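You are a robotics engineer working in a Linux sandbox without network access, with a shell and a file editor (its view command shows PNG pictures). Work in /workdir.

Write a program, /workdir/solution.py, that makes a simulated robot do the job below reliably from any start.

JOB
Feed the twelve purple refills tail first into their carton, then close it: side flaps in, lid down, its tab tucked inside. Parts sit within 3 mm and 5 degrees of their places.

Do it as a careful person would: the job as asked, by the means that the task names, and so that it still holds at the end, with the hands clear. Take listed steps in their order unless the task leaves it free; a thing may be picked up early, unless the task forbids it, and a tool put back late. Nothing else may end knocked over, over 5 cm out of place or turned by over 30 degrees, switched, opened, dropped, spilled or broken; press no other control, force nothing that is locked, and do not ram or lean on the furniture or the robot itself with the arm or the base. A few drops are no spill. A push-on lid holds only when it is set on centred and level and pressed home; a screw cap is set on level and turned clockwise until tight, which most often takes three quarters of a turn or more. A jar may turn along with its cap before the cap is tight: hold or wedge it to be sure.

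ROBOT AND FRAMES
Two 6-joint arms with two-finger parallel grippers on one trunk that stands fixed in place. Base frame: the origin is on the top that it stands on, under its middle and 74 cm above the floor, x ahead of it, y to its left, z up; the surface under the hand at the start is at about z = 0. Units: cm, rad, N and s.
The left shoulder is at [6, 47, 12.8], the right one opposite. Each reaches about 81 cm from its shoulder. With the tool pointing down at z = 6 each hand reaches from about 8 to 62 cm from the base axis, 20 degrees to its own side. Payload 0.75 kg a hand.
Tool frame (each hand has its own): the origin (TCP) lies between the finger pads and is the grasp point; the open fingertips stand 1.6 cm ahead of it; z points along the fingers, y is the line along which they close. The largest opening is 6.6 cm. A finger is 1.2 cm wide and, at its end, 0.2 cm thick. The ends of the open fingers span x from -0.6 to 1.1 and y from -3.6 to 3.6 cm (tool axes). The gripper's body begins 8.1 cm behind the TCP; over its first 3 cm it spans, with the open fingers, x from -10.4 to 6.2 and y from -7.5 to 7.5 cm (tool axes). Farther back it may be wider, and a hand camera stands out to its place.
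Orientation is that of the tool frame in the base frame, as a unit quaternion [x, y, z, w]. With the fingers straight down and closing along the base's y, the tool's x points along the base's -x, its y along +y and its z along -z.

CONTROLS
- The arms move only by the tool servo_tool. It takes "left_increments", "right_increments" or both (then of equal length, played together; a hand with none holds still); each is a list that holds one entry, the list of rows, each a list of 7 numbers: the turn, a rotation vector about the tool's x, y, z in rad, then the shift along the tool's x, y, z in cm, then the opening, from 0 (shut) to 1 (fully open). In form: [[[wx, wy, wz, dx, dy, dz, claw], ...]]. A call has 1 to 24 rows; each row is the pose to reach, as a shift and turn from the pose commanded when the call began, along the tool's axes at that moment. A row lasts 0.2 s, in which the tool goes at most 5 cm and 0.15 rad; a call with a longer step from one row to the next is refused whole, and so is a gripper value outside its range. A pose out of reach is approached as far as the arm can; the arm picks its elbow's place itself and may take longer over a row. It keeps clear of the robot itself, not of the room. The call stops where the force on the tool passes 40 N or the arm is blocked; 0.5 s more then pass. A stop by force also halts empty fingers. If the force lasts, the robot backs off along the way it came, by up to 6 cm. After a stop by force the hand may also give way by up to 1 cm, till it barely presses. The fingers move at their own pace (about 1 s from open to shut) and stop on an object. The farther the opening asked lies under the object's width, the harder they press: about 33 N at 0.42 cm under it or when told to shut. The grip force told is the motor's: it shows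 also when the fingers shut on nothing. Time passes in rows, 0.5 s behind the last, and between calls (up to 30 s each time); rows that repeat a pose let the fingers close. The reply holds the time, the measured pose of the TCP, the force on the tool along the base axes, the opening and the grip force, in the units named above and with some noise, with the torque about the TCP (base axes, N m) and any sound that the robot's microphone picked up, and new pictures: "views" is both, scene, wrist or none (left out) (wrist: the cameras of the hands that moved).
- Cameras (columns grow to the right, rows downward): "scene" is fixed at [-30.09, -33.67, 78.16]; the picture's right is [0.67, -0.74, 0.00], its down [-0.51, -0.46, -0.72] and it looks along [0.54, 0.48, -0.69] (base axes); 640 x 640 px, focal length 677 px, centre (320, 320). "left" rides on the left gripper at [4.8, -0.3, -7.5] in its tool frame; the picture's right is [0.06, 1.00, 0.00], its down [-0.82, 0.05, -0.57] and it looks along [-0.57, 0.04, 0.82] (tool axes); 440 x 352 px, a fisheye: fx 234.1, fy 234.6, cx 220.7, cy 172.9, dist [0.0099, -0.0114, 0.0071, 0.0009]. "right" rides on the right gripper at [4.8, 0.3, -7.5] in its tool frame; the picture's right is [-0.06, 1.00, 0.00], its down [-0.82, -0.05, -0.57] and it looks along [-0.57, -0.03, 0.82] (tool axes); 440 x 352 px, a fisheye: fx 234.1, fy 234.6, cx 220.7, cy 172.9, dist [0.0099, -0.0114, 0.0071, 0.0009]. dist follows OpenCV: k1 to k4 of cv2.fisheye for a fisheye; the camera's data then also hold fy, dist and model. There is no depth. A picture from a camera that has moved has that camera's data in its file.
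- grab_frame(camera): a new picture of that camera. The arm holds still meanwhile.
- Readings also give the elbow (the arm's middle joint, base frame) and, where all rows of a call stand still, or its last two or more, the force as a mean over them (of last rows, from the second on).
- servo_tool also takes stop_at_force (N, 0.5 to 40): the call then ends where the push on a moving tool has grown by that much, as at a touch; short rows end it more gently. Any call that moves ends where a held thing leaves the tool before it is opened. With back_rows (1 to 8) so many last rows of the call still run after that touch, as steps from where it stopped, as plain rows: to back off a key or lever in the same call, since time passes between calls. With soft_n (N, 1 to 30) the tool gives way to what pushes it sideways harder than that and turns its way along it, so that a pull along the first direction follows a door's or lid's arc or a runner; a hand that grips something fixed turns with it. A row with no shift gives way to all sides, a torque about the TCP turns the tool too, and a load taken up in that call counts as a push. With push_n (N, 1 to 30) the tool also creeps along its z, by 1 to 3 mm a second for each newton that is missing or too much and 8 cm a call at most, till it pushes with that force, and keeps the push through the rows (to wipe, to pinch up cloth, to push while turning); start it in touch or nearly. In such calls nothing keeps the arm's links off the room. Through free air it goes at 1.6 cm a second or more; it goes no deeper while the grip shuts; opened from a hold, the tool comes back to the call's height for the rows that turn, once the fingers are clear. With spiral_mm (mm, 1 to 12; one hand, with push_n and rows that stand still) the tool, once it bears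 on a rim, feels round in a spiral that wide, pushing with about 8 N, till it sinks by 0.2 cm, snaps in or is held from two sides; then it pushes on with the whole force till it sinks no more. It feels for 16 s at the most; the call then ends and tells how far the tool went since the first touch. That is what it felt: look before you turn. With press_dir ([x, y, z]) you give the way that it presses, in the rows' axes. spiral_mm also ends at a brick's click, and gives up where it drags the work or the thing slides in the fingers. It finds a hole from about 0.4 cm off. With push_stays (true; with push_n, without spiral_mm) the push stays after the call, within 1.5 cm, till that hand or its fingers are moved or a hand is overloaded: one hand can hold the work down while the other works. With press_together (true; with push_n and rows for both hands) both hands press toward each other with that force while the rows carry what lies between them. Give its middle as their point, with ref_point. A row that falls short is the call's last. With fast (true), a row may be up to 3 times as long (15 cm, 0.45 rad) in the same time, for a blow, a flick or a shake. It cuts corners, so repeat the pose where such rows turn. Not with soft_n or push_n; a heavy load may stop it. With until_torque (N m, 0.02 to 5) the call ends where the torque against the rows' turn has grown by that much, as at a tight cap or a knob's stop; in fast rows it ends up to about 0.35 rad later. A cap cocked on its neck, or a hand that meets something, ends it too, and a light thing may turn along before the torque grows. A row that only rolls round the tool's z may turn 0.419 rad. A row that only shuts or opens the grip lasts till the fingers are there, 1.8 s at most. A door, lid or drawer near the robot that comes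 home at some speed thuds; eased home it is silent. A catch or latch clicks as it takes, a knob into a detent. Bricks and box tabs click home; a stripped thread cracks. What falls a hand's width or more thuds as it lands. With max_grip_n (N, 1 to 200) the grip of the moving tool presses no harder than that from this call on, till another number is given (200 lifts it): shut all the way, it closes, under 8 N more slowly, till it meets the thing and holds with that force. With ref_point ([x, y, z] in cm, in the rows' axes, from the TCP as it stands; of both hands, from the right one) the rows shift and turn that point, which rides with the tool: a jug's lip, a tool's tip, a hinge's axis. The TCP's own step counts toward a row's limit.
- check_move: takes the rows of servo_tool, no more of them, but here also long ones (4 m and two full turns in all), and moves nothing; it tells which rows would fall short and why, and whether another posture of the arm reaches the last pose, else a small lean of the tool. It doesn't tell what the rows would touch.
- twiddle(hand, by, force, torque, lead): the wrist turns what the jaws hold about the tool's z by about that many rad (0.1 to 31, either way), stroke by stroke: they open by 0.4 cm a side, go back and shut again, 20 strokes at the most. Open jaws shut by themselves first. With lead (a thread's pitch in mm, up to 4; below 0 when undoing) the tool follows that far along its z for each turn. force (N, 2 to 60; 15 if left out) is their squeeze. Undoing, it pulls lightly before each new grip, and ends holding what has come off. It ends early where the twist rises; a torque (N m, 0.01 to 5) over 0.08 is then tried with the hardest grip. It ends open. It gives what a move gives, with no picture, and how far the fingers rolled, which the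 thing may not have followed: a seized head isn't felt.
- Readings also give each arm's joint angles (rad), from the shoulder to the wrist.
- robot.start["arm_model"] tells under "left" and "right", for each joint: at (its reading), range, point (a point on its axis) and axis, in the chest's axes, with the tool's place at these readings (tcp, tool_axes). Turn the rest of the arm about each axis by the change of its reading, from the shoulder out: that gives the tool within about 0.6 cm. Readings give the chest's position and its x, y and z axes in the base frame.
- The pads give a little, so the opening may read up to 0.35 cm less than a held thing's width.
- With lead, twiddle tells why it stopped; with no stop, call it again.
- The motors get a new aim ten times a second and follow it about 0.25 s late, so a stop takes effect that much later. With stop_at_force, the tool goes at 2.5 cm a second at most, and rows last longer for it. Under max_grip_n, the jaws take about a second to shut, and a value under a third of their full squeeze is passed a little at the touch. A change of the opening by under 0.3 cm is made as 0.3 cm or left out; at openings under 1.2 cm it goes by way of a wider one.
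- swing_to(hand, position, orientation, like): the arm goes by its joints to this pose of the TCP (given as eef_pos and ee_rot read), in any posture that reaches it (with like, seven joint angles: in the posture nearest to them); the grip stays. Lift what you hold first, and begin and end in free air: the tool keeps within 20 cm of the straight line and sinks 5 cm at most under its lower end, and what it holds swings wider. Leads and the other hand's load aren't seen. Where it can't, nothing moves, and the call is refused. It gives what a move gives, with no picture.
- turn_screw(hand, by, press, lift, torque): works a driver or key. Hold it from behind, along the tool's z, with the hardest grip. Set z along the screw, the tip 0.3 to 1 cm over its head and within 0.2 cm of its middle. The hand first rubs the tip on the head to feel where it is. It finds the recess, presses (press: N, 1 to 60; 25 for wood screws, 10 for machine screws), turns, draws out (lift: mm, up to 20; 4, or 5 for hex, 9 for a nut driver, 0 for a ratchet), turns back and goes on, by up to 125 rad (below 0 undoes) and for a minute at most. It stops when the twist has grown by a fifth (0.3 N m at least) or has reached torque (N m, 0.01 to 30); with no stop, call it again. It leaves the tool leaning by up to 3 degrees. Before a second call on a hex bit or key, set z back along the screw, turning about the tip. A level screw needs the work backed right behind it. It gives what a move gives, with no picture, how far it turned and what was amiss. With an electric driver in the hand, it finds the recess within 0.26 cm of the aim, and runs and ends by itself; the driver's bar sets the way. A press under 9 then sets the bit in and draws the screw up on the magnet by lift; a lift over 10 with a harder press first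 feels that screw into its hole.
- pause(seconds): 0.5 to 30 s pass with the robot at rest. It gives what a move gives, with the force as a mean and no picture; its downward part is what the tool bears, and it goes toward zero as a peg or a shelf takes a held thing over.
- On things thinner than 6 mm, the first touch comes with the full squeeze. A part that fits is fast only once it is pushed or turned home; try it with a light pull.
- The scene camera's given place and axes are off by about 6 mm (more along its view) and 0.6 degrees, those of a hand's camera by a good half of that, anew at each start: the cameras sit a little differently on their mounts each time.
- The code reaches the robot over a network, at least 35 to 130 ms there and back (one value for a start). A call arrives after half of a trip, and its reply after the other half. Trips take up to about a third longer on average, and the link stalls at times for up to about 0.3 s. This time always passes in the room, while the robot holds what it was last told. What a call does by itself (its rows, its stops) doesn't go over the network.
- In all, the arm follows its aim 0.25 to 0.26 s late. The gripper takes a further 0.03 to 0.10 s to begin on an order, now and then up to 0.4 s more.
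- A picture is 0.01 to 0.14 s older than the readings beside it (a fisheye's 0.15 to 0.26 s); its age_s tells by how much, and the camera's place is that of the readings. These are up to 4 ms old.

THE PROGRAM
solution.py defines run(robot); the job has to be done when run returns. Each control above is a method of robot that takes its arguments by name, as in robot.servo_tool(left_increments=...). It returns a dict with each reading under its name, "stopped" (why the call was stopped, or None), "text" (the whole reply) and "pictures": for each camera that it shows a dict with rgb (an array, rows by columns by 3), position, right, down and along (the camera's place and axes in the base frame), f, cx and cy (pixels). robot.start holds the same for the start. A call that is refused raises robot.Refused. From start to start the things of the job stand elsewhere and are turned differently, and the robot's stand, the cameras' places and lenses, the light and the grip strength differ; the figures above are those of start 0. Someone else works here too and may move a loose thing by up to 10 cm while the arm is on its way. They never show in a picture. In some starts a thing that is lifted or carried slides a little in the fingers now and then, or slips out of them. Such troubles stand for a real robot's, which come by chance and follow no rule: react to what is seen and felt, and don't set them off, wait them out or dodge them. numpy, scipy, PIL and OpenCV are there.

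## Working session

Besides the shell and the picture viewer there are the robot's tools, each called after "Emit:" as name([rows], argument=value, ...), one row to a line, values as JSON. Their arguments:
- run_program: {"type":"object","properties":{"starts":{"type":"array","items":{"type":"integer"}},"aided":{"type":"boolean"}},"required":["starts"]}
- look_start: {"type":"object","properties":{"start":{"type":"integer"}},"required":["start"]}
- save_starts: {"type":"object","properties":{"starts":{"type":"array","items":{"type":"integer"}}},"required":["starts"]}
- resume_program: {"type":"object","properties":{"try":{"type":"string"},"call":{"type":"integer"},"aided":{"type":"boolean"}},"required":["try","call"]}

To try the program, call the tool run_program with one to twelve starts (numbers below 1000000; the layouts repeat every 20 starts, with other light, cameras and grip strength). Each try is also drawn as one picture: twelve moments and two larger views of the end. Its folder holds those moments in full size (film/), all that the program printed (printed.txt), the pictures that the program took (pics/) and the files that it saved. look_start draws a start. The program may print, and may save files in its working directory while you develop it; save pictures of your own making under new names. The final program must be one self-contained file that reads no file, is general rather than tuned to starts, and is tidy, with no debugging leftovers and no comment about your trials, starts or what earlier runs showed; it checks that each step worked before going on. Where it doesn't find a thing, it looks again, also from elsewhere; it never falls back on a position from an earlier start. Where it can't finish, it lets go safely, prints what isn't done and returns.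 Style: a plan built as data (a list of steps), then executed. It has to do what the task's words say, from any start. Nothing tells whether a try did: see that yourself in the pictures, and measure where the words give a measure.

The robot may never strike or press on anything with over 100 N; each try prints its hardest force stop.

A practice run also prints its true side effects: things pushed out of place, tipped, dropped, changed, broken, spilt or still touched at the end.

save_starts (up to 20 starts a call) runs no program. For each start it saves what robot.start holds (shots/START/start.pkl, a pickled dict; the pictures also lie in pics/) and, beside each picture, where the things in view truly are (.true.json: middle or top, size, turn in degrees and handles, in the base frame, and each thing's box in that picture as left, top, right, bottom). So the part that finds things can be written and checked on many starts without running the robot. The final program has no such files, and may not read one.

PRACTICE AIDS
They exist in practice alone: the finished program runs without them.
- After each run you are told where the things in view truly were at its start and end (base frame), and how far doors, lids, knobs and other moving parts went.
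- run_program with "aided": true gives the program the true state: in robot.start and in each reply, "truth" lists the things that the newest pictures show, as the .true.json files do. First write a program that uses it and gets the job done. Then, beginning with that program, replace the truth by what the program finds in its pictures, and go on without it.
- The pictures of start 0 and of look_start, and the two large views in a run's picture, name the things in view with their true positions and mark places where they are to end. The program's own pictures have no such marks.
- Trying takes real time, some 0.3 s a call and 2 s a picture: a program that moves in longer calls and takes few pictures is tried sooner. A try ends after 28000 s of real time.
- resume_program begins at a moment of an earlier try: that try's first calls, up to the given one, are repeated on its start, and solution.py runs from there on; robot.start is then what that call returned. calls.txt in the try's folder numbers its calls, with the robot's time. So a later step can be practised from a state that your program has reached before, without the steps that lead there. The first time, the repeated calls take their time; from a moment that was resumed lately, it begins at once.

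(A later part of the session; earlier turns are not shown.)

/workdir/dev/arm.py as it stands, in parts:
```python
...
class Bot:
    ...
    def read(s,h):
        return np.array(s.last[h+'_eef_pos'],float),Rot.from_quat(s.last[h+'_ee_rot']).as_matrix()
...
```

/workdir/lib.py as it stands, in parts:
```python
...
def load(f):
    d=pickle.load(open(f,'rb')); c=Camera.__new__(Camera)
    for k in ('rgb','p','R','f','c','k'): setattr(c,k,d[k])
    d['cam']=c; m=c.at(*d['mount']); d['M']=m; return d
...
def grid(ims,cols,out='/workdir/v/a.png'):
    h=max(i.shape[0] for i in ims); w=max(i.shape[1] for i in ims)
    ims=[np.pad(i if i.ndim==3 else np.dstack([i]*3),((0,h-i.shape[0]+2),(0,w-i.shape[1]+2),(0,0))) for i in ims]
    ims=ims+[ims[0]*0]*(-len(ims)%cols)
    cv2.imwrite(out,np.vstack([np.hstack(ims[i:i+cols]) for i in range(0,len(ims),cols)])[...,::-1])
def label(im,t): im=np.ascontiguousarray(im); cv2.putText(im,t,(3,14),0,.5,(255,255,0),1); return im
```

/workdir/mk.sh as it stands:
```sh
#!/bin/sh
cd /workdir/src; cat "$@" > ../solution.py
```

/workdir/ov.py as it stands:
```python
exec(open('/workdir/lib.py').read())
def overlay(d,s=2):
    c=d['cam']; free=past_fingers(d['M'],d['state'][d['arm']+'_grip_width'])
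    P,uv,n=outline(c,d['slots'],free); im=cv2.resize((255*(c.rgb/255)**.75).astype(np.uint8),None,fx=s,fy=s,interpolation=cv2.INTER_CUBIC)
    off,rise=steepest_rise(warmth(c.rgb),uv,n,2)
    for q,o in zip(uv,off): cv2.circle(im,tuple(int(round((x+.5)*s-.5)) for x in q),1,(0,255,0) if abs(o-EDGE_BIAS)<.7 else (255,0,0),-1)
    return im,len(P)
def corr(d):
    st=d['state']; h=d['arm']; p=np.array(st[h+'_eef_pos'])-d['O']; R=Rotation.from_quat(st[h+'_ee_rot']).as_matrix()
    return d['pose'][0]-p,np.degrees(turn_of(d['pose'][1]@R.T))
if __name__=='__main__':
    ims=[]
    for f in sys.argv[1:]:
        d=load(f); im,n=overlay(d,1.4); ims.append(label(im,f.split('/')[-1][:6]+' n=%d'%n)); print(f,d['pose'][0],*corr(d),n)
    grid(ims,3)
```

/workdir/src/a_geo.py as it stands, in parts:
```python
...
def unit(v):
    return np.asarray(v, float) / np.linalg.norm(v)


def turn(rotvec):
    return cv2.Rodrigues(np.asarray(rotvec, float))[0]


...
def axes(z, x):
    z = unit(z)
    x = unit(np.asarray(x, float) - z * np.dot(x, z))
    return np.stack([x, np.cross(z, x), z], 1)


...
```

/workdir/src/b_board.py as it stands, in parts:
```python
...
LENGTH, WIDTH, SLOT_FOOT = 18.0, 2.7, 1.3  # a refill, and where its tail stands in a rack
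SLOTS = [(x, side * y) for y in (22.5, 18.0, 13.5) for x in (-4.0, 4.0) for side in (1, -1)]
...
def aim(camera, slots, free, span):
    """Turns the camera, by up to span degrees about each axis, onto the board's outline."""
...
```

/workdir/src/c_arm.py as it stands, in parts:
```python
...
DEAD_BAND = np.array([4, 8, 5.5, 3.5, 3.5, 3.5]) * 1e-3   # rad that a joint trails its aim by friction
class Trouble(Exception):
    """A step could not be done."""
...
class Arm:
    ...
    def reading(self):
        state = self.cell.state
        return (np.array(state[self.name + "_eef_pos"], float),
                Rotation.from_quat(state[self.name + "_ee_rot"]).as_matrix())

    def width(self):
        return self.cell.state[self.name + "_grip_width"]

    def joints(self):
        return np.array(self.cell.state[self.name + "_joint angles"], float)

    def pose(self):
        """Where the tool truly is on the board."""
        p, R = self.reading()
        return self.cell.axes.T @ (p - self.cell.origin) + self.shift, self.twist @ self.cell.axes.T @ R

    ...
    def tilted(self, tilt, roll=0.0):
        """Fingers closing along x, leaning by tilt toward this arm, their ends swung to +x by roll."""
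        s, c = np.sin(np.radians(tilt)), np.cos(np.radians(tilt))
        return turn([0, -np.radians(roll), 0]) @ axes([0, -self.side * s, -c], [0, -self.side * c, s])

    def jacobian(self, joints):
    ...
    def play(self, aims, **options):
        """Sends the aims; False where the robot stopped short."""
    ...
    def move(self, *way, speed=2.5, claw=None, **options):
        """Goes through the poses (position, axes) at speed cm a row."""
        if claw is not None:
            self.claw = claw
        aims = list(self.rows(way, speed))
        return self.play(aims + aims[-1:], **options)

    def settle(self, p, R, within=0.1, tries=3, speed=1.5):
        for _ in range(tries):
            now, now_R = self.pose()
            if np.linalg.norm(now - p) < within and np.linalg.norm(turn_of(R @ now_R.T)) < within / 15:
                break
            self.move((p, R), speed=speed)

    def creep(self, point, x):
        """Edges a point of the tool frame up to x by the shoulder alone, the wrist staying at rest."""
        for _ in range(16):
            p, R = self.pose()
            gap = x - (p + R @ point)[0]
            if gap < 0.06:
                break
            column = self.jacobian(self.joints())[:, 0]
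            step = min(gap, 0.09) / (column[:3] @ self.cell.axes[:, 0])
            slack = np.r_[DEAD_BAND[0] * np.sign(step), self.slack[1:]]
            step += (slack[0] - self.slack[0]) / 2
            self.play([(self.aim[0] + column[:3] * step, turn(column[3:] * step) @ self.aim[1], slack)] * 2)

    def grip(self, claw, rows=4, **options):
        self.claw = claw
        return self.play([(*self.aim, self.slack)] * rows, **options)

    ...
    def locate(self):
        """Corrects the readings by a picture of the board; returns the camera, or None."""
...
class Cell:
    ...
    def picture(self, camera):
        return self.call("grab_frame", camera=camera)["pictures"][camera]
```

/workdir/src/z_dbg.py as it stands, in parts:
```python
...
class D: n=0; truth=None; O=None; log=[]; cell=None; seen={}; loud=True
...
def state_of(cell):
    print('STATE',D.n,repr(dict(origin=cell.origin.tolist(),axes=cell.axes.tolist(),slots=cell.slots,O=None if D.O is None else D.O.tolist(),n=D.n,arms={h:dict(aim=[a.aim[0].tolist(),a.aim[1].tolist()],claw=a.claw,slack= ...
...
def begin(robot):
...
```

Emit:
run_program(starts=[0,6], aided=true)

```text
start 0: the program ran to its end; ended at 416 s after 337 calls; force stops 0; side effects: dozen refill is still touched; picture: runs/019_start0/film.png
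truly, at the start (base frame, cm): purple ink refill middle [14.8, 14.0, 10.3], turned 180.0 degrees; purple ink refill middle [22.8, 14.0, 10.3], turned 180.0 degrees; purple ink refill middle [14.8, 18.5, 10.3], turned 180.0 degrees; purple ink refill middle [22.8, 18.5, 10.3], turned 180.0 degrees; purple ink refill middle [14.8, 23.0, 10.3], turned 180.0 degrees; purple ink refill middle [22.8, 23.0, 10.3], turned 180.0 degrees; purple ink refill middle [14.8, -13.0, 10.3], turned 180.0 degrees; purple ink refill middle [22.8, -13.0, 10.3], turned 180.0 degrees; purple ink refill middle [14.8, -17.5, 10.3], turned 180.0 degrees; purple ink refill middle [22.8, -17.5, 10.3], turned 180.0 degrees; purple ink refill middle [14.8, -22.0, 10.3], turned 180.0 degrees; purple ink refill middle [22.8, -22.0, 10.3], turned 180.0 degrees; purple ink carton tuck tab middle [23.4, 0.5, 24.1], turned to 12.0 degrees (shut 100.0, open 0.0); purple ink carton lid middle [22.0, 0.5, 21.7], turned to 122.0 degrees (shut 0.0, open 150.0); purple ink carton right flap middle [19.0, -2.7, 21.0], turned to 118.0 degrees (shut 0.0, open 140.0); purple ink carton left flap middle [19.0, 3.6, 21.1], turned to 112.0 degrees (shut 0.0, open 140.0)
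truly, at the end (base frame, cm): purple ink refill middle [17.4, -0.3, 28.5], turned 2.0 degrees; purple ink refill middle [22.8, 14.0, 10.3], turned 1.0 degrees; purple ink refill middle [19.9, -0.4, 10.5], turned -180.0 degrees; purple ink refill middle [19.2, -0.5, 10.5], turned -176.0 degrees; purple ink refill middle [17.6, 0.4, 10.5], turned -167.0 degrees; purple ink refill middle [17.3, -0.8, 10.5], turned -145.0 degrees; purple ink refill middle [14.8, -13.0, 10.3], turned 1.0 degrees; purple ink refill middle [22.8, -13.0, 10.3], turned 1.0 degrees; purple ink refill middle [19.5, 1.3, 10.5], turned -179.0 degrees; purple ink refill middle [18.8, 1.5, 10.5], turned 176.0 degrees; purple ink refill middle [16.9, 1.7, 10.5], turned -178.0 degrees; purple ink carton tuck tab middle [23.2, 0.4, 24.2], turned to 12.0 degrees (shut 100.0, open 0.0); purple ink carton lid middle [21.9, 0.4, 21.7], turned to 120.4 degrees (shut 0.0, open 150.0); purple ink carton left flap middle [18.9, 3.5, 21.0], turned to 114.0 degrees (shut 0.0, open 140.0); purple ink carton right flap middle [18.9, -2.8, 21.0], turned to 123.9 degrees (shut 0.0, open 140.0); purple ink refill carton middle [18.7, 0.4, 10.7], turned -90.0 degrees
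truly, parts that move: purple ink carton tuck tab turns from 100 (shut) to 0 (open) degrees: 12 at the start, 12 to 12 on the way, 12 at the end; purple ink carton lid turns from 0 (shut) to 150 (open) degrees: 122 at the start, 120.4 to 122.2 on the way, 120.4 at the end; purple ink carton right flap turns from 0 (shut) to 140 (open) degrees: 118 at the start, 118 to 123.9 on the way, 123.9 at the end; purple ink carton left flap turns from 0 (shut) to 140 (open) degrees: 112 at the start, 112 to 114 on the way, 114 at the end
[334] STOP stopped in row 9 (left hand): the force on the tool changed by as much
[335] STOP stopped in row 5 (left hand): the force on the tool changed by as much
8 jam OFF [-0.   0.8 -0. ] w 0.1
TROUBLE jam
[337] (1.1 -0.9|86) (0.4 -1.0|86) (-1.2 -0.1|89) (-1.4 -0.8|92) (-1.5 -1.3|89) (1.5 1.0|86) (0.7 0.8|86) (0.0 1.0|86) (-1.9 1.2|89)

start 6: the program ran to its end; ended at 85 s after 72 calls; force stops 0; side effects: dozen refill is still touched; picture: runs/019_start6/film.png
truly, at the start (base frame, cm): purple ink refill middle [14.8, 19.0, 10.3], turned -180.0 degrees; purple ink refill middle [22.8, 19.0, 10.3], turned -180.0 degrees; purple ink refill middle [14.8, 23.5, 10.3], turned -180.0 degrees; purple ink refill middle [22.8, 23.5, 10.3], turned -180.0 degrees; purple ink refill middle [14.8, 28.0, 10.3], turned -180.0 degrees; purple ink refill middle [22.8, 28.0, 10.3], turned -180.0 degrees; purple ink refill middle [14.8, -8.0, 10.3], turned -180.0 degrees; purple ink refill middle [22.8, -8.0, 10.3], turned -180.0 degrees; purple ink refill middle [14.8, -12.5, 10.3], turned -180.0 degrees; purple ink refill middle [22.8, -12.5, 10.3], turned -180.0 degrees; purple ink refill middle [14.8, -17.0, 10.3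], turned -180.0 degrees; purple ink refill middle [22.8, -17.0, 10.3], turned -180.0 degrees; purple ink carton tuck tab middle [23.4, 5.5, 24.1], turned to 12.0 degrees (shut 100.0, open 0.0); purple ink carton lid middle [22.0, 5.5, 21.7], turned to 122.0 degrees (shut 0.0, open 150.0); purple ink carton right flap middle [18.9, 2.3, 21.0], turned to 118.0 degrees (shut 0.0, open 140.0); purple ink carton left flap middle [18.9, 8.6, 21.1], turned to 112.0 degrees (shut 0.0, open 140.0)
truly, at the end (base frame, cm): purple ink refill middle [14.8, 18.9, 10.3], turned -179.0 degrees; purple ink refill middle [22.8, 18.9, 10.3], turned -179.0 degrees; purple ink refill middle [14.8, 23.4, 10.3], turned -179.0 degrees; purple ink refill middle [22.8, 23.4, 10.3], turned -179.0 degrees; purple ink refill middle [20.7, 5.2, 10.5], turned -180.0 degrees; purple ink refill middle [22.8, 27.9, 10.3], turned -179.0 degrees; purple ink refill middle [14.8, -8.1, 10.3], turned -178.0 degrees; purple ink refill middle [22.8, -8.1, 10.3], turned -178.0 degrees; purple ink refill middle [14.8, -12.6, 10.3], turned -177.0 degrees; purple ink refill middle [22.8, -12.6, 10.3], turned -178.0 degrees; purple ink refill middle [19.6, 6.3, 28.2], turned -121.0 degrees; purple ink refill middle [22.8, -17.1, 10.3], turned -177.0 degrees; purple ink carton tuck tab middle [23.4, 5.5, 24.2], turned to 12.0 degrees (shut 100.0, open 0.0); purple ink carton lid middle [22.0, 5.5, 21.7], turned to 121.5 degrees (shut 0.0, open 150.0); purple ink carton left flap middle [19.0, 8.5, 21.1], turned to 112.0 degrees (shut 0.0, open 140.0); purple ink carton right flap middle [19.0, 2.3, 21.0], turned to 118.0 degrees (shut 0.0, open 140.0)
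truly, parts that move: purple ink carton tuck tab turns from 100 (shut) to 0 (open) degrees: 12 at the start, 12 to 12 on the way, 12 at the end; purple ink carton lid turns from 0 (shut) to 150 (open) degrees: 122 at the start, 121.5 to 122 on the way, 121.5 at the end; purple ink carton right flap turns from 0 (shut) to 140 (open) degrees: 118 at the start, 118 to 118 on the way, 118 at the end; purple ink carton left flap turns from 0 (shut) to 140 (open) degrees: 112 at the start, 112 to 112 on the way, 112 at the end
0 over OFF [ 0.4 -0.4 -0.1] w 0.08
1 over OFF [-0.3  0.  -0.7] w 0.08
[68] STOP stopped in row 2 (right hand): the force on the tool changed by as muc
[69] STOP stopped in row 3 (right hand): the force on the tool changed by as muc
[70] STOP stopped in row 2 (right hand): the force on the tool changed by as muc
1 jam OFF [-0.2 -0.1 -0.6] w 0.08
TROUBLE jam
[72] (1.9 -0.3|88) (0.8 0.8|89)
```

```bash
cd /workdir; cat runs/019_start0/log.txt | grep -v over;  cat runs/019_start6/log.txt | grep -v over
```

```text
0 down [ 1.72 -1.43  5.02] [ 1.77 -1.36] t-p [-0.  -0.   0.1]
[49] (1.9 -0.2|89)
1 down [1.4  1.32 5.07] [1.45 1.28] t-p [-0.  -0.  -0.1]
[90] (1.9 -0.1|89) (1.5 1.3|88)
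2 down [ 1.12 -1.17  3.08] [ 1.35 -1.18] t-p [ 0.1 -0.  -0.1]
[129] (0.1 -0.1|101) (-0.6 -1.2|101) (-0.4 1.2|101)
3 down [0.78 0.94 3.06] [0.85 1.11] t-p [-0.   0.1 -0.1]
[168] (-0.8 0.0|96) (-1.4 -1.2|95) (0.7 1.0|90) (-1.2 1.3|96)
4 down [ 0.4  -0.99  3.07] [ 0.54 -1.22] t-p [ 0.   0.2 -0.1]
[207] (0.4 -0.9|90) (-1.0 0.0|94) (-1.6 -1.3|94) (1.4 1.0|86) (-1.5 1.3|94)
5 down [0.16 1.14 2.72] [0.31 0.68] t-p [-0.2 -0.   0.3]
[245] (1.1 -0.9|86) (-1.2 0.0|93) (-1.8 -1.3|93) (1.4 1.0|86) (-0.1 0.8|90) (-1.6 1.2|93)
6 down [-0.23 -1.33  3.24] [-0.29 -1.61] t-p [-0.   0.4 -0.1]
[280] (1.1 -0.9|86) (0.3 -1.0|85) (-1.4 -0.1|91) (-1.9 -1.3|91) (1.5 0.9|86) (0.7 0.8|86) (-1.8 1.2|91)
7 down [-0.47  1.17  3.1 ] [-0.3   1.32] t-p [-0.  -0.2 -0.1]
[317] (1.1 -0.9|86) (0.4 -1.0|86) (-1.4 0.0|90) (-1.6 -1.4|90) (1.5 1.0|86) (0.7 0.9|86) (0.0 1.0|86) (-2.1 1.3|90)
8 jam [-1.2  -2.39 19.57] [-1.51 -0.77] t-p [-0.   0.8 -0. ]
0 down [ 1.63 -1.41  5.11] [ 1.7 -1.5] t-p [ 0.  -0.1  0.3]
[50] (1.9 -0.3|88)
1 jam [ 0.95  0.82 19.83] [1.13 0.96] t-p [-0.2 -0.1 -0.6]
```

```bash
cd /workdir && sed -n 36,52p runs/019_start0/calls.txt | cut -c1-200; cat > solution.py <<'E'
import numpy as np
def run(robot):
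    O=np.array([18.8,.5,0])
    def see(tag,cam='left'):
        r=robot.grab_frame(camera=cam)
        print(tag,[(t['name'][11:],(np.array(t['centre'])-O).round(1).tolist(),t.get('yaw'),t.get('tilt',t.get('now'))) for t in r['truth'] if abs(t['centre'][1]-.5)<2.5 and 'tab' not in t['name']])
    see('before'); see('before')
    r=robot.servo_tool(left_increments=[[[0,0,0,0,0,0,.12]]]); print(r['text'])
    for i in range(4): see('open')
    robot.pause(seconds=2); see('later')
E
```

```text
36 44.9 s grab_frame
37 45.9 s servo_tool
38 46.9 s servo_tool
39 47.9 s servo_tool
40 48.9 s servo_tool
41 49.9 s servo_tool
42 50.9 s servo_tool
43 52.1 s servo_tool
44 53.1 s servo_tool
45 53.2 s grab_frame
46 54.8 s servo_tool
47 56.2 s servo_tool
48 57.3 s servo_tool
49 57.5 s grab_frame
50 60.7 s servo_tool
51 62.5 s servo_tool
52 62.6 s grab_frame
```

Emit:
resume_program(try="019_start0", call=45, aided=true)

```text
start 0: the program ran to its end; ended at 58 s after 9 calls; force stops 0; side effects: none; picture: runs/020_start0/film.png
truly, at the start (base frame, cm): purple ink refill middle [14.8, 14.0, 10.3], turned 180.0 degrees; purple ink refill middle [22.8, 14.0, 10.3], turned 180.0 degrees; purple ink refill middle [14.8, 18.5, 10.3], turned 180.0 degrees; purple ink refill middle [22.8, 18.5, 10.3], turned 180.0 degrees; purple ink refill middle [14.8, 23.0, 10.3], turned 180.0 degrees; purple ink refill middle [22.8, 23.0, 10.3], turned 180.0 degrees; purple ink refill middle [14.8, -13.0, 10.3], turned 180.0 degrees; purple ink refill middle [22.8, -13.0, 10.3], turned 180.0 degrees; purple ink refill middle [14.8, -17.5, 10.3], turned 180.0 degrees; purple ink refill middle [22.8, -17.5, 10.3], turned 180.0 degrees; purple ink refill middle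 [14.8, -22.0, 10.3], turned 180.0 degrees; purple ink refill middle [22.8, -22.0, 10.3], turned 180.0 degrees; purple ink carton tuck tab middle [23.4, 0.5, 24.1], turned to 12.0 degrees (shut 100.0, open 0.0); purple ink carton lid middle [22.0, 0.5, 21.7], turned to 122.0 degrees (shut 0.0, open 150.0); purple ink carton right flap middle [19.0, -2.7, 21.0], turned to 118.0 degrees (shut 0.0, open 140.0); purple ink carton left flap middle [19.0, 3.6, 21.1], turned to 112.0 degrees (shut 0.0, open 140.0)
truly, at the end (base frame, cm): purple ink refill middle [14.8, 14.0, 10.3], turned 169.0 degrees; purple ink refill middle [22.8, 14.0, 10.3], turned 169.0 degrees; purple ink refill middle [14.8, 18.5, 10.3], turned 170.0 degrees; purple ink refill middle [22.8, 18.5, 10.3], turned 170.0 degrees; purple ink refill middle [20.7, 0.3, 10.5], turned -180.0 degrees; purple ink refill middle [22.8, 23.0, 10.3], turned 170.0 degrees; purple ink refill middle [14.8, -13.0, 10.3], turned 169.0 degrees; purple ink refill middle [22.8, -13.0, 10.3], turned 169.0 degrees; purple ink refill middle [14.8, -17.5, 10.3], turned 169.0 degrees; purple ink refill middle [22.8, -17.5, 10.3], turned 169.0 degrees; purple ink refill middle [14.8, -22.0, 10.3], turned 169.0 degrees; purple ink refill middle [22.8, -22.0, 10.3], turned 169.0 degrees; purple ink carton lid middle [22.0, 0.5, 21.7], turned to 121.6 degrees (shut 0.0, open 150.0); purple ink carton tuck tab middle [23.4, 0.5, 24.2], turned to 12.0 degrees (shut 100.0, open 0.0); purple ink carton right flap middle [19.0, -2.7, 21.0], turned to 118.0 degrees (shut 0.0, open 140.0); purple ink carton left flap middle [19.0, 3.6, 21.1], turned to 112.0 degrees (shut 0.0, open 140.0)
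truly, parts that move: purple ink carton tuck tab turns from 100 (shut) to 0 (open) degrees: 12 at the start, 12 to 12 on the way, 12 at the end; purple ink carton lid turns from 0 (shut) to 150 (open) degrees: 122 at the start, 121.6 to 122 on the way, 121.6 at the end; purple ink carton right flap turns from 0 (shut) to 140 (open) degrees: 118 at the start, 118 to 118 on the way, 118 at the end; purple ink carton left flap turns from 0 (shut) to 140 (open) degrees: 112 at the start, 112 to 112 on the way, 112 at the end
before [('refill', [1.8, -1.4, 14.1], 123.0, 90), ('carton lid', [3.2, -0.3, 21.7], None, 121.6)]
before [('refill', [1.8, -1.4, 14.1], 122.0, 90), ('carton lid', [3.2, -0.3, 21.7], None, 121.6)]
clock: 54.5
left_eef_pos: [21.05, -0.11, 23.54]
left_ee_rot: [0.691, -0.629, 0.231, 0.271]
left_wrist_force: [1.2, -2.6, -2.2]
left_mean force: [1.64, -4.86, -0.46]
left_ft_torque: [-0.13, -0.03, 0.0]
left_grip_width: 0.76
left_gripper_force: 0.1
left_joint angles: [1.141, 0.051, 0.0, 1.655, 0.426, 0.808, 2.609]
left_elbow: [9.1, 40.19, 42.51]
right_eef_pos: [18.83, -24.94, 28.98]
right_ee_rot: [0.661, 0.67, 0.225, -0.254]
right_wrist_force: [-0.2, 0.7, 1.4]
right_mean force: [0.29, 0.76, 0.17]
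right_ft_torque: [-0.03, 0.02, -0.05]
right_grip_width: 6.6
right_gripper_force: 0.0
right_joint angles: [0.597, -0.641, 0.0, 2.08, 0.6, 1.349, 2.124]
right_elbow: [-4.89, -54.4, 40.39]
left joints allow a turn about the tool's z of: [5.585, -0.349]
chest position: [0.02, -0.01, 12.79]
chest axes: [[1.0, 0.0, 0.0], [0.0, 1.0, 0.0], [0.0, 0.0, 1.0]]
open [('refill', [1.9, -0.2, 10.5], -180.0, 89), ('carton lid', [3.2, 0.0, 21.7], None, 121.6)]
open [('refill', [1.9, -0.2, 10.5], -180.0, 89), ('carton lid', [3.2, 0.0, 21.7], None, 121.6)]
open [('refill', [1.9, -0.2, 10.5], -180.0, 89), ('carton lid', [3.2, 0.0, 21.7], None, 121.6)]
open [('refill', [1.9, -0.2, 10.5], -180.0, 89), ('carton lid', [3.2, 0.0, 21.7], None, 121.6)]
later [('refill', [1.9, -0.2, 10.5], -180.0, 89), ('carton lid', [3.2, 0.0, 21.7], None, 121.6)]
```

```bash
cd /workdir && cat runs/019_start6/log.txt; ls runs/019_start6/film; cat > t21.py <<'E'
exec(open('/workdir/ov.py').read().split("if __name__")[0])
ims=[]
for f in sorted(glob.glob('runs/019_start6/*_r_must.pkl')):
    d=load(f); im,n=overlay(d,1.2); ims.append(label(im,f[-15:]+' n=%d'%n)); print(f,d['pose'][0],*corr(d),n,d['state']['right_joint angles'],d['state']['right_wrist_force'])
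ims.append(cv2.imread(sorted(glob.glob('runs/019_start6/pics/*scene.png'))[-1])[60:480,100:630,::-1]); ims.append(cv2.resize(cv2.imread(sorted(glob.glob('runs/019_start6/pics/*right.png'))[-1])[...,::-1],None,fx=1.2,fy=1.2))
grid(ims,3)
E
python3 t21.py
```

```text
0 over [ 0.81 -0.77 21.69] [ 0.62 -0.66] t-p [ 0.4 -0.4 -0.1]
0 down [ 1.63 -1.41  5.11] [ 1.7 -1.5] t-p [ 0.  -0.1  0.3]
[50] (1.9 -0.3|88)
1 over [ 1.36  1.14 22.16] [1.4 1. ] t-p [-0.3  0.  -0.7]
1 jam [ 0.95  0.82 19.83] [1.13 0.96] t-p [-0.2 -0.1 -0.6]
00_0s.png
01_6s.png
02_18s.png
03_25s.png
04_31s.png
05_44s.png
06_49s.png
07_62s.png
08_69s.png
09_75s.png
10_85s.png
11_85s.png
runs/019_start6/0053_r_must.pkl [ -4.13 -22.85  22.49] [ 0.09  0.05 -0.7 ] [-2.05 -3.44  2.23] 181 [1.066, -0.574, 0.0, 2.251, 0.466, 0.859, 2.485] [0.3, 5.1, 3.2]
runs/019_start6/0056_r_must.pkl [ -4.03 -23.15  19.24] [ 0.02  0.09 -0.61] [-2.24 -3.53  2.74] 164 [1.045, -0.56, 0.0, 2.356, 0.536, 0.766, 2.4] [-0.7, 1.2, 3.4]
runs/019_start6/0060_r_must.pkl [ 1.47  0.58 40.64] [ 0.24  0.49 -0.87] [-1.81 -2.72 -0.2 ] 111 [1.215, 0.538, 0.0, 0.26, 0.262, 1.655, 2.962] [-1.3, -4.4, -2.5]
runs/019_start6/0062_r_must.pkl [ 1.4   0.27 40.  ] [ 0.4   0.31 -0.14] [-0.98 -3.1   0.08] 98 [1.215, 0.412, 0.0, 0.543, 0.271, 1.515, 2.889] [4.4, 13.8, 10.1]
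```

View /workdir/v/a.png

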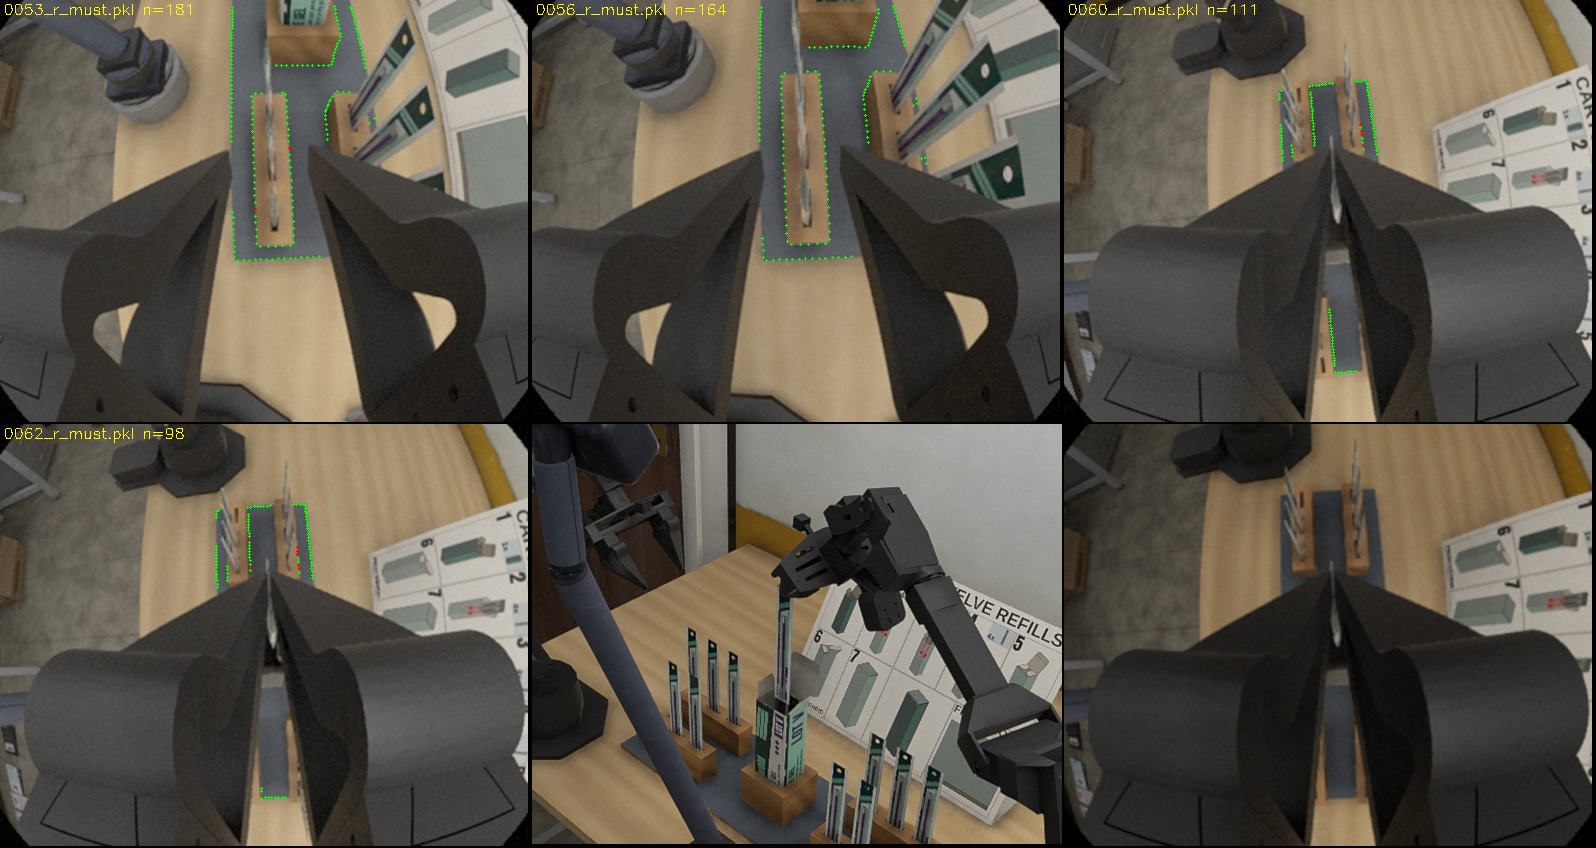

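```bash
cd /workdir && python3 - <<'E'
s=open('src/c_arm.py').read()
a=s.index('    def creep(');b=s.index('    def grip(')
s=s[:a]+'''    def creep(self, point, goal):
        """Edges a point of the tool frame to an x and y by shoulder and elbow, which slip least."""
        for _ in range(16):
            p, R = self.pose()
            gap = goal - (p + R @ point)[:2]
            if abs(gap).max() < 0.07:
                break
            J = self.jacobian(self.joints())[:, [0, 2]]
            motion = self.cell.axes.T @ (J[:3] + np.cross(J[3:].T, self.reading()[1] @ point).T)
            change = np.linalg.solve(motion[:2], gap)
            change = np.where(abs(change) > 0.001, np.clip(change, -0.003, 0.003), 0)
            slack = self.slack.copy()
            slack[[0, 2]] = np.where(change, DEAD_BAND[[0, 2]] * np.sign(change), slack[[0, 2]])
            step = J @ (change + 0.3 * (slack - self.slack)[[0, 2]])
            self.play([(self.aim[0] + step[:3], turn(step[3:]) @ self.aim[1], slack)] * 2)

'''+s[b:]
open('src/c_arm.py','w').write(s)
E
cat > src/e15.py <<'E'
def run(robot):
    D.loud=False
    cell=begin(robot); L,Rr=cell.arms.values()
    for a in (L,Rr): a.move(([0,25*a.side,29],a.tilted(40)))
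    for a in (L,Rr):
        R=a.tilted(40); a.move(([-3,5*a.side,39],R),([-.5,0,38.8],R)); must(a); a.move(([-.5,0,38.5],R)); must(a); a.high=(a.shift,a.twist)
        a.move(([0,25*a.side,29],R))
    try: fill(cell)
    except Trouble as e: print('TROUBLE',e)
    cell.picture('scene'); inside()
    state_of(cell)
def must(a):
    if a.locate() is None: raise Trouble('lost')
def inside(**k):
    T=[(*(t['centre']-D.O),t['tilt']) for t in D.truth if 'refill' in t['name'] and 'carton' not in t['name'] and abs(t['centre'][1]-D.O[1])<4]
    print(f'[{D.n}]',' '.join('(%.1f %.1f|%g)'%(t[0],t[1],t[3]) for t in sorted(T,key=lambda t:(t[1]>0,-t[0]))),**k)
def fill(cell):
    L,Rr=cell.arms.values(); log=open('log.txt','w')
    for i,(sx,sy) in enumerate(SLOTS):
        a,o=(L,Rr) if sy>0 else (Rr,L); sg=a.side; R=a.tilted(40); k=i//2
        g=np.array([sx,sy+.6*sg,19.0])
        a.move(([sx,sy,26],R),(g+[0,0,3.3],R),claw=.4); must(a); a.settle(g+[0,0,3.3],R,.3,1)
        a.move((g,R),speed=1.2); must(a); a.settle(g,R,.15,2)
        a.grip(0,5); p,Rt=a.pose()
        if a.width()<.03: raise Trouble('missed')
        foot=Rt.T@(np.array([sx,sy,SLOT_FOOT])-p); foot[1]=0; up=Rt.T@[0,0,1.]; up[1]=0; up=unit(up)
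        cell.slots.remove((sx,sy))
        def held(f,lean=0):
            Q=axes([np.sin(np.radians(lean)),0,np.cos(np.radians(lean))],[0,1,0])@axes(up,R.T@[0,1,0]).T
            return np.array(f,float)-Q@foot,Q
        def ends():
            p,Rt=a.pose(); return p+Rt@foot,p+Rt@(foot+18*up)
        def say(tag):
            f,h=ends(); c=(f+h)/2; t=min((np.array(t['centre'])-D.O for t in D.truth if 'refill' in t['name']),key=lambda v:np.linalg.norm(v-c),default=c*np.nan)
            print(i,tag,f,h[:2],'t-p',(t-c).round(1),a.width(),file=log)
            if not np.linalg.norm(t-c)<.5: print(i,tag,'OFF',(t-c).round(1),'w',a.width())
            if a.width()<.03: raise Trouble('dropped')
        def bring(goal,tol,n,speed,lean=0):
            for _ in range(n):
                f,h=ends()
                if (abs(f-goal)<tol).all() and (abs(h-f-[.314*lean,0,18])<[.2,.2,1]).all(): break
                a.move(held(goal,lean),speed=speed)
        a.move((p+[0,0,6],Rt),speed=1.2); cell.picture('scene'); say('lift')
        xf=1.1-.25*i; xe=max(min(xf-.3,-.3),-1.55); y=-1.17*sg; ye=-.8*sg if i<10 else y
        a.move(held([sx,sy,21.5]))
        a.shift,a.twist=a.high
        a.move(held([-3.6,6.5*sg,21.3]),held([-3.6,ye,21.3]))
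        a.move(held([xe,ye,21]),speed=1); bring([xe,ye,20.8],[.2,.2,.3],4,1); a.creep(foot,[xe,ye]); cell.picture('scene'); say('over')
        a.move(held([xe,ye,18.3]),speed=.5)
        if ends()[0][2]>19.0: cell.picture('scene'); say('jam'); raise Trouble('jam')
        for z,lean in ((14,0),(8,1),(5,1.7)):
            if not a.move(held([xe,-.9*sg if i<10 else y,z],lean),speed=.8): raise Trouble('stop')
            must(a)
        bring([max(xf-.25,-1.55),y*.9,4.6 if i<2 else 4.1],[.25,.2,.3],3,.4,1.8); must(a)
        a.creep(foot,[xf,y]); cell.picture(a.name); say('down')
        a.grip(.12,4); p,Rt=a.pose(); a.move((p+[0,0,2.5],Rt),speed=1); a.move(([0,0,26],R),claw=.5); must(a); inside(file=log,flush=True)
        a.move(([0,25*sg,29],R))
E
./mk.sh a_geo.py b_board.py c_arm.py z_dbg.py e15.py
```

```text
(no output)
```

Emit:
run_program(starts=[0,6], aided=true)

```text
start 0: the program ran to its end; ended at 270 s after 231 calls; force stops 0; side effects: dozen refill is still touched; picture: runs/021_start0/film.png
truly, at the start (base frame, cm): purple ink refill middle [14.8, 14.0, 10.3], turned 180.0 degrees; purple ink refill middle [22.8, 14.0, 10.3], turned 180.0 degrees; purple ink refill middle [14.8, 18.5, 10.3], turned 180.0 degrees; purple ink refill middle [22.8, 18.5, 10.3], turned 180.0 degrees; purple ink refill middle [14.8, 23.0, 10.3], turned 180.0 degrees; purple ink refill middle [22.8, 23.0, 10.3], turned 180.0 degrees; purple ink refill middle [14.8, -13.0, 10.3], turned 180.0 degrees; purple ink refill middle [22.8, -13.0, 10.3], turned 180.0 degrees; purple ink refill middle [14.8, -17.5, 10.3], turned 180.0 degrees; purple ink refill middle [22.8, -17.5, 10.3], turned 180.0 degrees; purple ink refill middle [14.8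, -22.0, 10.3], turned 180.0 degrees; purple ink refill middle [22.8, -22.0, 10.3], turned 180.0 degrees; purple ink carton tuck tab middle [23.4, 0.5, 24.1], turned to 12.0 degrees (shut 100.0, open 0.0); purple ink carton lid middle [22.0, 0.5, 21.7], turned to 122.0 degrees (shut 0.0, open 150.0); purple ink carton right flap middle [19.0, -2.7, 21.0], turned to 118.0 degrees (shut 0.0, open 140.0); purple ink carton left flap middle [19.0, 3.6, 21.1], turned to 112.0 degrees (shut 0.0, open 140.0)
truly, at the end (base frame, cm): purple ink refill middle [14.8, 14.0, 10.3], turned -169.0 degrees; purple ink refill middle [22.8, 14.0, 10.3], turned -169.0 degrees; purple ink refill middle [19.6, -0.7, 10.5], turned -174.0 degrees; purple ink refill middle [22.8, 18.5, 10.3], turned -169.0 degrees; purple ink refill middle [20.7, -0.7, 10.5], turned -177.0 degrees; purple ink refill middle [20.1, -0.8, 10.5], turned -176.0 degrees; purple ink refill middle [14.8, -13.0, 10.3], turned -169.0 degrees; purple ink refill middle [22.8, -13.0, 10.3], turned -169.0 degrees; purple ink refill middle [18.1, 1.4, 28.1], turned 77.0 degrees; purple ink refill middle [22.8, -17.5, 10.3], turned -169.0 degrees; purple ink refill middle [20.4, 1.7, 10.5], turned -179.0 degrees; purple ink refill middle [19.9, 1.7, 10.5], turned 179.0 degrees; purple ink carton tuck tab middle [23.4, 0.5, 24.2], turned to 12.0 degrees (shut 100.0, open 0.0); purple ink carton lid middle [22.1, 0.5, 21.7], turned to 121.2 degrees (shut 0.0, open 150.0); purple ink carton left flap middle [19.0, 3.5, 21.1], turned to 112.0 degrees (shut 0.0, open 140.0); purple ink carton right flap middle [19.0, -2.7, 21.0], turned to 118.0 degrees (shut 0.0, open 140.0)
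truly, parts that move: purple ink carton tuck tab turns from 100 (shut) to 0 (open) degrees: 12 at the start, 12 to 12 on the way, 12 at the end; purple ink carton lid turns from 0 (shut) to 150 (open) degrees: 122 at the start, 121.2 to 122 on the way, 121.2 at the end; purple ink carton right flap turns from 0 (shut) to 140 (open) degrees: 118 at the start, 118 to 118 on the way, 118 at the end; purple ink carton left flap turns from 0 (shut) to 140 (open) degrees: 112 at the start, 112 to 112 on the way, 112 at the end
TROUBLE jam
[231] (1.9 -1.2|87) (1.3 -1.3|86) (0.8 -1.2|86) (1.6 1.2|87) (1.1 1.2|86) (-0.7 0.9|91)

start 6: the program ran to its end; ended at 610 s after 538 calls; force stops 0; side effects: dozen refill is still touched; picture: runs/021_start6/film.png
truly, at the start (base frame, cm): purple ink refill middle [14.8, 19.0, 10.3], turned -180.0 degrees; purple ink refill middle [22.8, 19.0, 10.3], turned -180.0 degrees; purple ink refill middle [14.8, 23.5, 10.3], turned -180.0 degrees; purple ink refill middle [22.8, 23.5, 10.3], turned -180.0 degrees; purple ink refill middle [14.8, 28.0, 10.3], turned -180.0 degrees; purple ink refill middle [22.8, 28.0, 10.3], turned -180.0 degrees; purple ink refill middle [14.8, -8.0, 10.3], turned -180.0 degrees; purple ink refill middle [22.8, -8.0, 10.3], turned -180.0 degrees; purple ink refill middle [14.8, -12.5, 10.3], turned -180.0 degrees; purple ink refill middle [22.8, -12.5, 10.3], turned -180.0 degrees; purple ink refill middle [14.8, -17.0, 10.3], turned -180.0 degrees; purple ink refill middle [22.8, -17.0, 10.3], turned -180.0 degrees; purple ink carton tuck tab middle [23.4, 5.5, 24.1], turned to 12.0 degrees (shut 100.0, open 0.0); purple ink carton lid middle [22.0, 5.5, 21.7], turned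 to 122.0 degrees (shut 0.0, open 150.0); purple ink carton right flap middle [18.9, 2.3, 21.0], turned to 118.0 degrees (shut 0.0, open 140.0); purple ink carton left flap middle [18.9, 8.6, 21.1], turned to 112.0 degrees (shut 0.0, open 140.0)
truly, at the end (base frame, cm): purple ink refill middle [18.6, 4.6, 10.5], turned -166.0 degrees; purple ink refill middle [17.9, 4.7, 10.5], turned -163.0 degrees; purple ink refill middle [19.6, 4.4, 10.5], turned -162.0 degrees; purple ink refill middle [19.1, 4.4, 10.5], turned -164.0 degrees; purple ink refill middle [20.7, 4.4, 10.5], turned -109.0 degrees; purple ink refill middle [20.1, 4.5, 10.5], turned -150.0 degrees; purple ink refill middle [18.3, 6.8, 10.5], turned -171.0 degrees; purple ink refill middle [16.8, 6.7, 28.7], turned 73.0 degrees; purple ink refill middle [19.4, 6.9, 10.5], turned -161.0 degrees; purple ink refill middle [18.9, 6.9, 10.5], turned -166.0 degrees; purple ink refill middle [20.5, 6.9, 10.5], turned -131.0 degrees; purple ink refill middle [19.9, 6.9, 10.5], turned -153.0 degrees; purple ink carton tuck tab middle [23.1, 5.9, 24.1], turned to 12.0 degrees (shut 100.0, open 0.0); purple ink carton lid middle [21.9, 5.8, 21.6], turned to 120.3 degrees (shut 0.0, open 150.0); purple ink carton right flap middle [18.8, 2.7, 20.9], turned to 118.1 degrees (shut 0.0, open 140.0); purple ink carton left flap middle [18.8, 8.9, 20.9], turned to 112.1 degrees (shut 0.0, open 140.0)
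truly, parts that move: purple ink carton tuck tab turns from 100 (shut) to 0 (open) degrees: 12 at the start, 12 to 12 on the way, 12 at the end; purple ink carton lid turns from 0 (shut) to 150 (open) degrees: 122 at the start, 120.3 to 122.2 on the way, 120.3 at the end; purple ink carton right flap turns from 0 (shut) to 140 (open) degrees: 118 at the start, 118 to 118.1 on the way, 118.1 at the end; purple ink carton left flap turns from 0 (shut) to 140 (open) degrees: 112 at the start, 112 to 112.1 on the way, 112.1 at the end
1 over OFF [-0.2  0.  -0.5] w 0.08
TROUBLE jam
[538] (1.9 -1.1|90) (1.3 -1.0|89) (0.8 -1.1|88) (0.3 -1.1|87) (-0.2 -0.9|86) (-0.9 -0.8|86) (1.7 1.4|89) (1.1 1.4|88) (0.6 1.4|87) (0.1 1.4|86) (-0.5 1.3|86) (-2.0 1.2|91)
```

```bash
cd /workdir; cat runs/021_start0/log.txt | grep -v -e lift -e '^\[';  cat runs/021_start6/log.txt | grep -v -e lift -e '^\['
```

```text
0 over [-0.28 -0.79 20.54] [-0.28 -0.82] t-p [-0.1 -0.1 -0.1] 0.07
0 down [ 1.07 -1.22  4.5 ] [ 1.58 -0.96] t-p [-0.  -0.2  0.1] 0.07
1 over [-0.26  0.79 21.11] [-0.33  0.63] t-p [-0.2  0.1 -0.2] 0.07
1 down [0.85 1.12 4.78] [1.36 1.07] t-p [0.1 0.2 0. ] 0.07
2 over [-0.34 -0.8  20.9 ] [-0.26 -0.78] t-p [-0.1 -0.  -0.2] 0.07
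2 down [ 0.58 -1.14  4.12] [ 1.12 -1.04] t-p [ 0.  -0.1 -0. ] 0.07
3 over [-0.27  0.75 20.48] [-0.38  0.88] t-p [-0.2  0.1 -0.2] 0.07
3 down [0.51 1.23 4.04] [1.12 1.2 ] t-p [-0. -0. -0.] 0.07
4 over [-0.34 -0.86 21.19] [-0.25 -0.78] t-p [-0.1 -0.1 -0.1] 0.07
4 down [ 0.08 -1.12  4.04] [ 0.73 -1.07] t-p [-0.  -0.2  0.1] 0.07
5 over [-0.5   0.83 21.06] [-0.39  0.81] t-p [-0.2  0.2 -0.2] 0.07
5 jam [-0.39  1.   19.33] [-0.5   0.53] t-p [-0.3  0.1 -0.2] 0.07
0 over [-0.35 -0.76 21.07] [-0.22 -0.73] t-p [ 0.1 -0.2 -0.2] 0.09
0 down [ 1.11 -1.17  4.47] [ 1.53 -0.78] t-p [ 0.1 -0.3  0.3] 0.09
1 over [-0.28  0.84 20.46] [-0.43  0.94] t-p [-0.2  0.  -0.5] 0.08
1 down [0.87 1.22 4.69] [1.51 1.2 ] t-p [ 0.  -0.  -0.4] 0.08
2 over [-0.31 -0.86 20.03] [-0.09 -0.98] t-p [ 0.2 -0.2 -0.2] 0.09
2 down [ 0.66 -1.11  4.07] [ 1.08 -1.13] t-p [ 0.  -0.2  0. ] 0.09
3 over [-0.33  0.75 20.82] [-0.48  0.76] t-p [-0.2  0.  -0.2] 0.1
3 down [0.41 1.28 4.39] [0.99 1.23] t-p [-0.   0.  -0.1] 0.1
4 over [-0.24 -0.84 20.25] [-0.25 -0.94] t-p [ 0.1 -0.1 -0.2] 0.09
4 down [ 0.14 -1.22  4.27] [ 0.61 -1.26] t-p [ 0.  -0.2  0. ] 0.09
5 over [-0.49  0.75 20.52] [-0.37  0.94] t-p [-0.3  0.1 -0.1] 0.09
5 down [-0.02  1.17  4.16] [0.5  1.21] t-p [-0.   0.  -0.1] 0.09
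6 over [-0.65 -0.81 20.85] [-0.63 -0.81] t-p [ 0.1 -0.2 -0.4] 0.1
6 down [-0.28 -1.19  4.14] [ 0.26 -1.23] t-p [ 0.  -0.1  0.1] 0.1
7 over [-0.94  0.76 19.89] [-0.94  1.02] t-p [-0.3  0.  -0.1] 0.09
7 down [-0.68  1.18  3.97] [-0.17  1.3 ] t-p [-0.1 -0.3 -0.2] 0.09
8 over [-1.16 -0.8  21.19] [-0.99 -0.8 ] t-p [ 0.1 -0.1 -0.2] 0.09
8 down [-0.9  -1.17  4.04] [-0.3  -1.32] t-p [-0.   0.2 -0. ] 0.09
9 over [-1.46  0.87 21.63] [-1.44  0.63] t-p [-0.2  0.1 -0.1] 0.08
9 down [-1.16  1.17  4.13] [-0.57  1.4 ] t-p [-0.  -0.2 -0.1] 0.08
10 over [-1.59 -1.15 21.21] [-1.45 -1.13] t-p [ 0.1 -0.1 -0.3] 0.11
10 down [-1.42 -1.23  4.19] [-0.83 -1.49] t-p [-0.2  0.4 -0.2] 0.11
11 over [-1.55  1.13 21.2 ] [-1.65  1.07] t-p [-0.2 -0.  -0.1] 0.09
11 jam [-1.72  1.66 19.81] [-1.82  0.87] t-p [-0.2 -0.1 -0.1] 0.09
```

```bash
cd /workdir && grep '^\[' runs/021_start6/log.txt | cut -c1-150; cat > t22.py <<'E'
exec(open('/workdir/lib.py').read())
for run in sys.argv[1:]:
  s=''
  for f in sorted(glob.glob(f'runs/{run}/*.pkl')):
    d=load(f); p=d['pose'][0]
    if abs(p[1])<1.5 and p[2]<33:
        t=[np.array(t['pivot'])-d['O'] for t in d['truth'] if t['name'].endswith('lid')]
        if t: s+=(' %d:(%.1f %.1f)'%(p[2],*t[0][:2]))+('\n' if d['state'][d['arm']+'_grip_width']>2 else '')
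  print(run,'\n'+s)
E
python3 t22.py 021_start6 021_start0
```

```text
[55] (1.7 -1.3|87)
[101] (1.7 -1.2|87) (1.5 1.2|86)
[145] (1.8 -1.2|87) (1.2 -1.0|86) (1.5 1.2|87)
[196] (1.8 -1.2|87) (1.2 -1.0|87) (1.5 1.2|87) (0.9 1.3|87)
[242] (1.8 -1.3|87) (1.2 -1.1|87) (0.6 -1.2|86) (1.5 1.1|87) (0.9 1.2|86)
[300] (1.9 -1.3|88) (1.3 -1.1|87) (0.7 -1.2|87) (1.6 1.2|88) (1.0 1.2|87) (0.4 1.3|87)
[346] (1.9 -1.3|88) (1.4 -1.2|87) (0.8 -1.2|87) (0.2 -1.2|86) (1.6 1.1|88) (1.1 1.2|87) (0.5 1.2|87)
[391] (1.9 -1.3|88) (1.4 -1.2|87) (0.8 -1.2|87) (0.3 -1.3|86) (1.6 1.1|88) (1.1 1.2|87) (0.5 1.2|87) (-0.2 1.0|86)
[435] (1.9 -1.3|89) (1.4 -1.2|88) (0.9 -1.2|87) (0.3 -1.3|87) (-0.3 -1.1|86) (1.7 1.2|88) (1.1 1.2|87) (0.6 1.2|87) (0.1 1.2|86)
[476] (1.8 -1.3|89) (1.3 -1.1|88) (0.8 -1.2|87) (0.3 -1.2|86) (-0.3 -1.0|86) (1.6 1.2|88) (1.1 1.3|87) (0.5 1.3|87) (0.0 1.3|86) (-0.6 1.1|86)
[508] (1.9 -1.3|89) (1.4 -1.2|88) (0.9 -1.2|87) (0.4 -1.3|86) (-0.2 -1.1|86) (-0.8 -1.0|85) (1.7 1.3|89) (1.2 1.3|88) (0.7 1.3|87) (0.2 1.3|86) (-0.4 
021_start6 
 31:(2.0 0.0) 25:(2.0 0.0) 22:(2.0 0.0) 22:(2.1 -0.1) 26:(2.1 -0.1)
 31:(2.1 -0.1) 25:(2.1 -0.1) 22:(2.1 -0.1) 21:(2.1 -0.1) 26:(2.1 0.1)
 31:(2.1 0.1) 25:(2.1 0.1) 22:(2.1 0.1) 21:(2.1 0.0) 26:(2.1 0.0)
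 31:(2.1 0.0) 25:(2.1 0.0) 22:(2.1 0.0) 21:(2.1 0.0) 26:(2.1 0.1)
 31:(2.1 0.1) 25:(2.1 0.1) 22:(2.1 0.1) 21:(2.1 0.1) 26:(2.1 -0.1)
 31:(2.1 -0.1) 25:(2.1 -0.1) 23:(2.1 -0.1) 21:(2.1 -0.1) 25:(2.1 0.0)
 31:(2.1 0.0) 25:(2.1 0.0) 22:(2.1 0.0) 21:(2.1 0.0) 26:(2.1 -0.1)
 31:(2.1 -0.1) 25:(2.1 -0.1) 23:(2.1 -0.1) 22:(2.1 -0.1) 25:(2.1 -0.1)
 31:(2.1 -0.1) 25:(2.1 -0.1) 22:(2.1 -0.1) 22:(2.1 -0.1) 25:(2.1 -0.1)
 31:(2.1 -0.1) 25:(2.1 0.0) 23:(2.1 0.0) 21:(2.1 0.0) 25:(2.0 0.0)
 31:(2.0 0.0) 25:(2.0 0.0) 22:(2.0 0.0) 21:(2.0 0.0) 25:(2.0 0.0)

021_start0 
 31:(2.1 0.0) 25:(2.1 0.0) 22:(2.1 0.0) 22:(2.1 0.0) 26:(2.1 -0.1)
 31:(2.1 -0.1) 25:(2.1 -0.1) 22:(2.1 -0.1) 22:(2.1 0.1) 26:(2.1 0.1)
 31:(2.1 0.1) 25:(2.1 0.1) 22:(2.1 0.1) 21:(2.1 0.1) 25:(2.1 0.1)
 31:(2.1 0.1) 25:(2.1 0.1) 22:(2.1 0.1) 21:(2.1 0.1) 25:(2.1 0.1)
 31:(2.1 0.1) 25:(2.1 0.1) 23:(2.1 0.1) 22:(2.1 0.1) 26:(2.1 -0.1)
```

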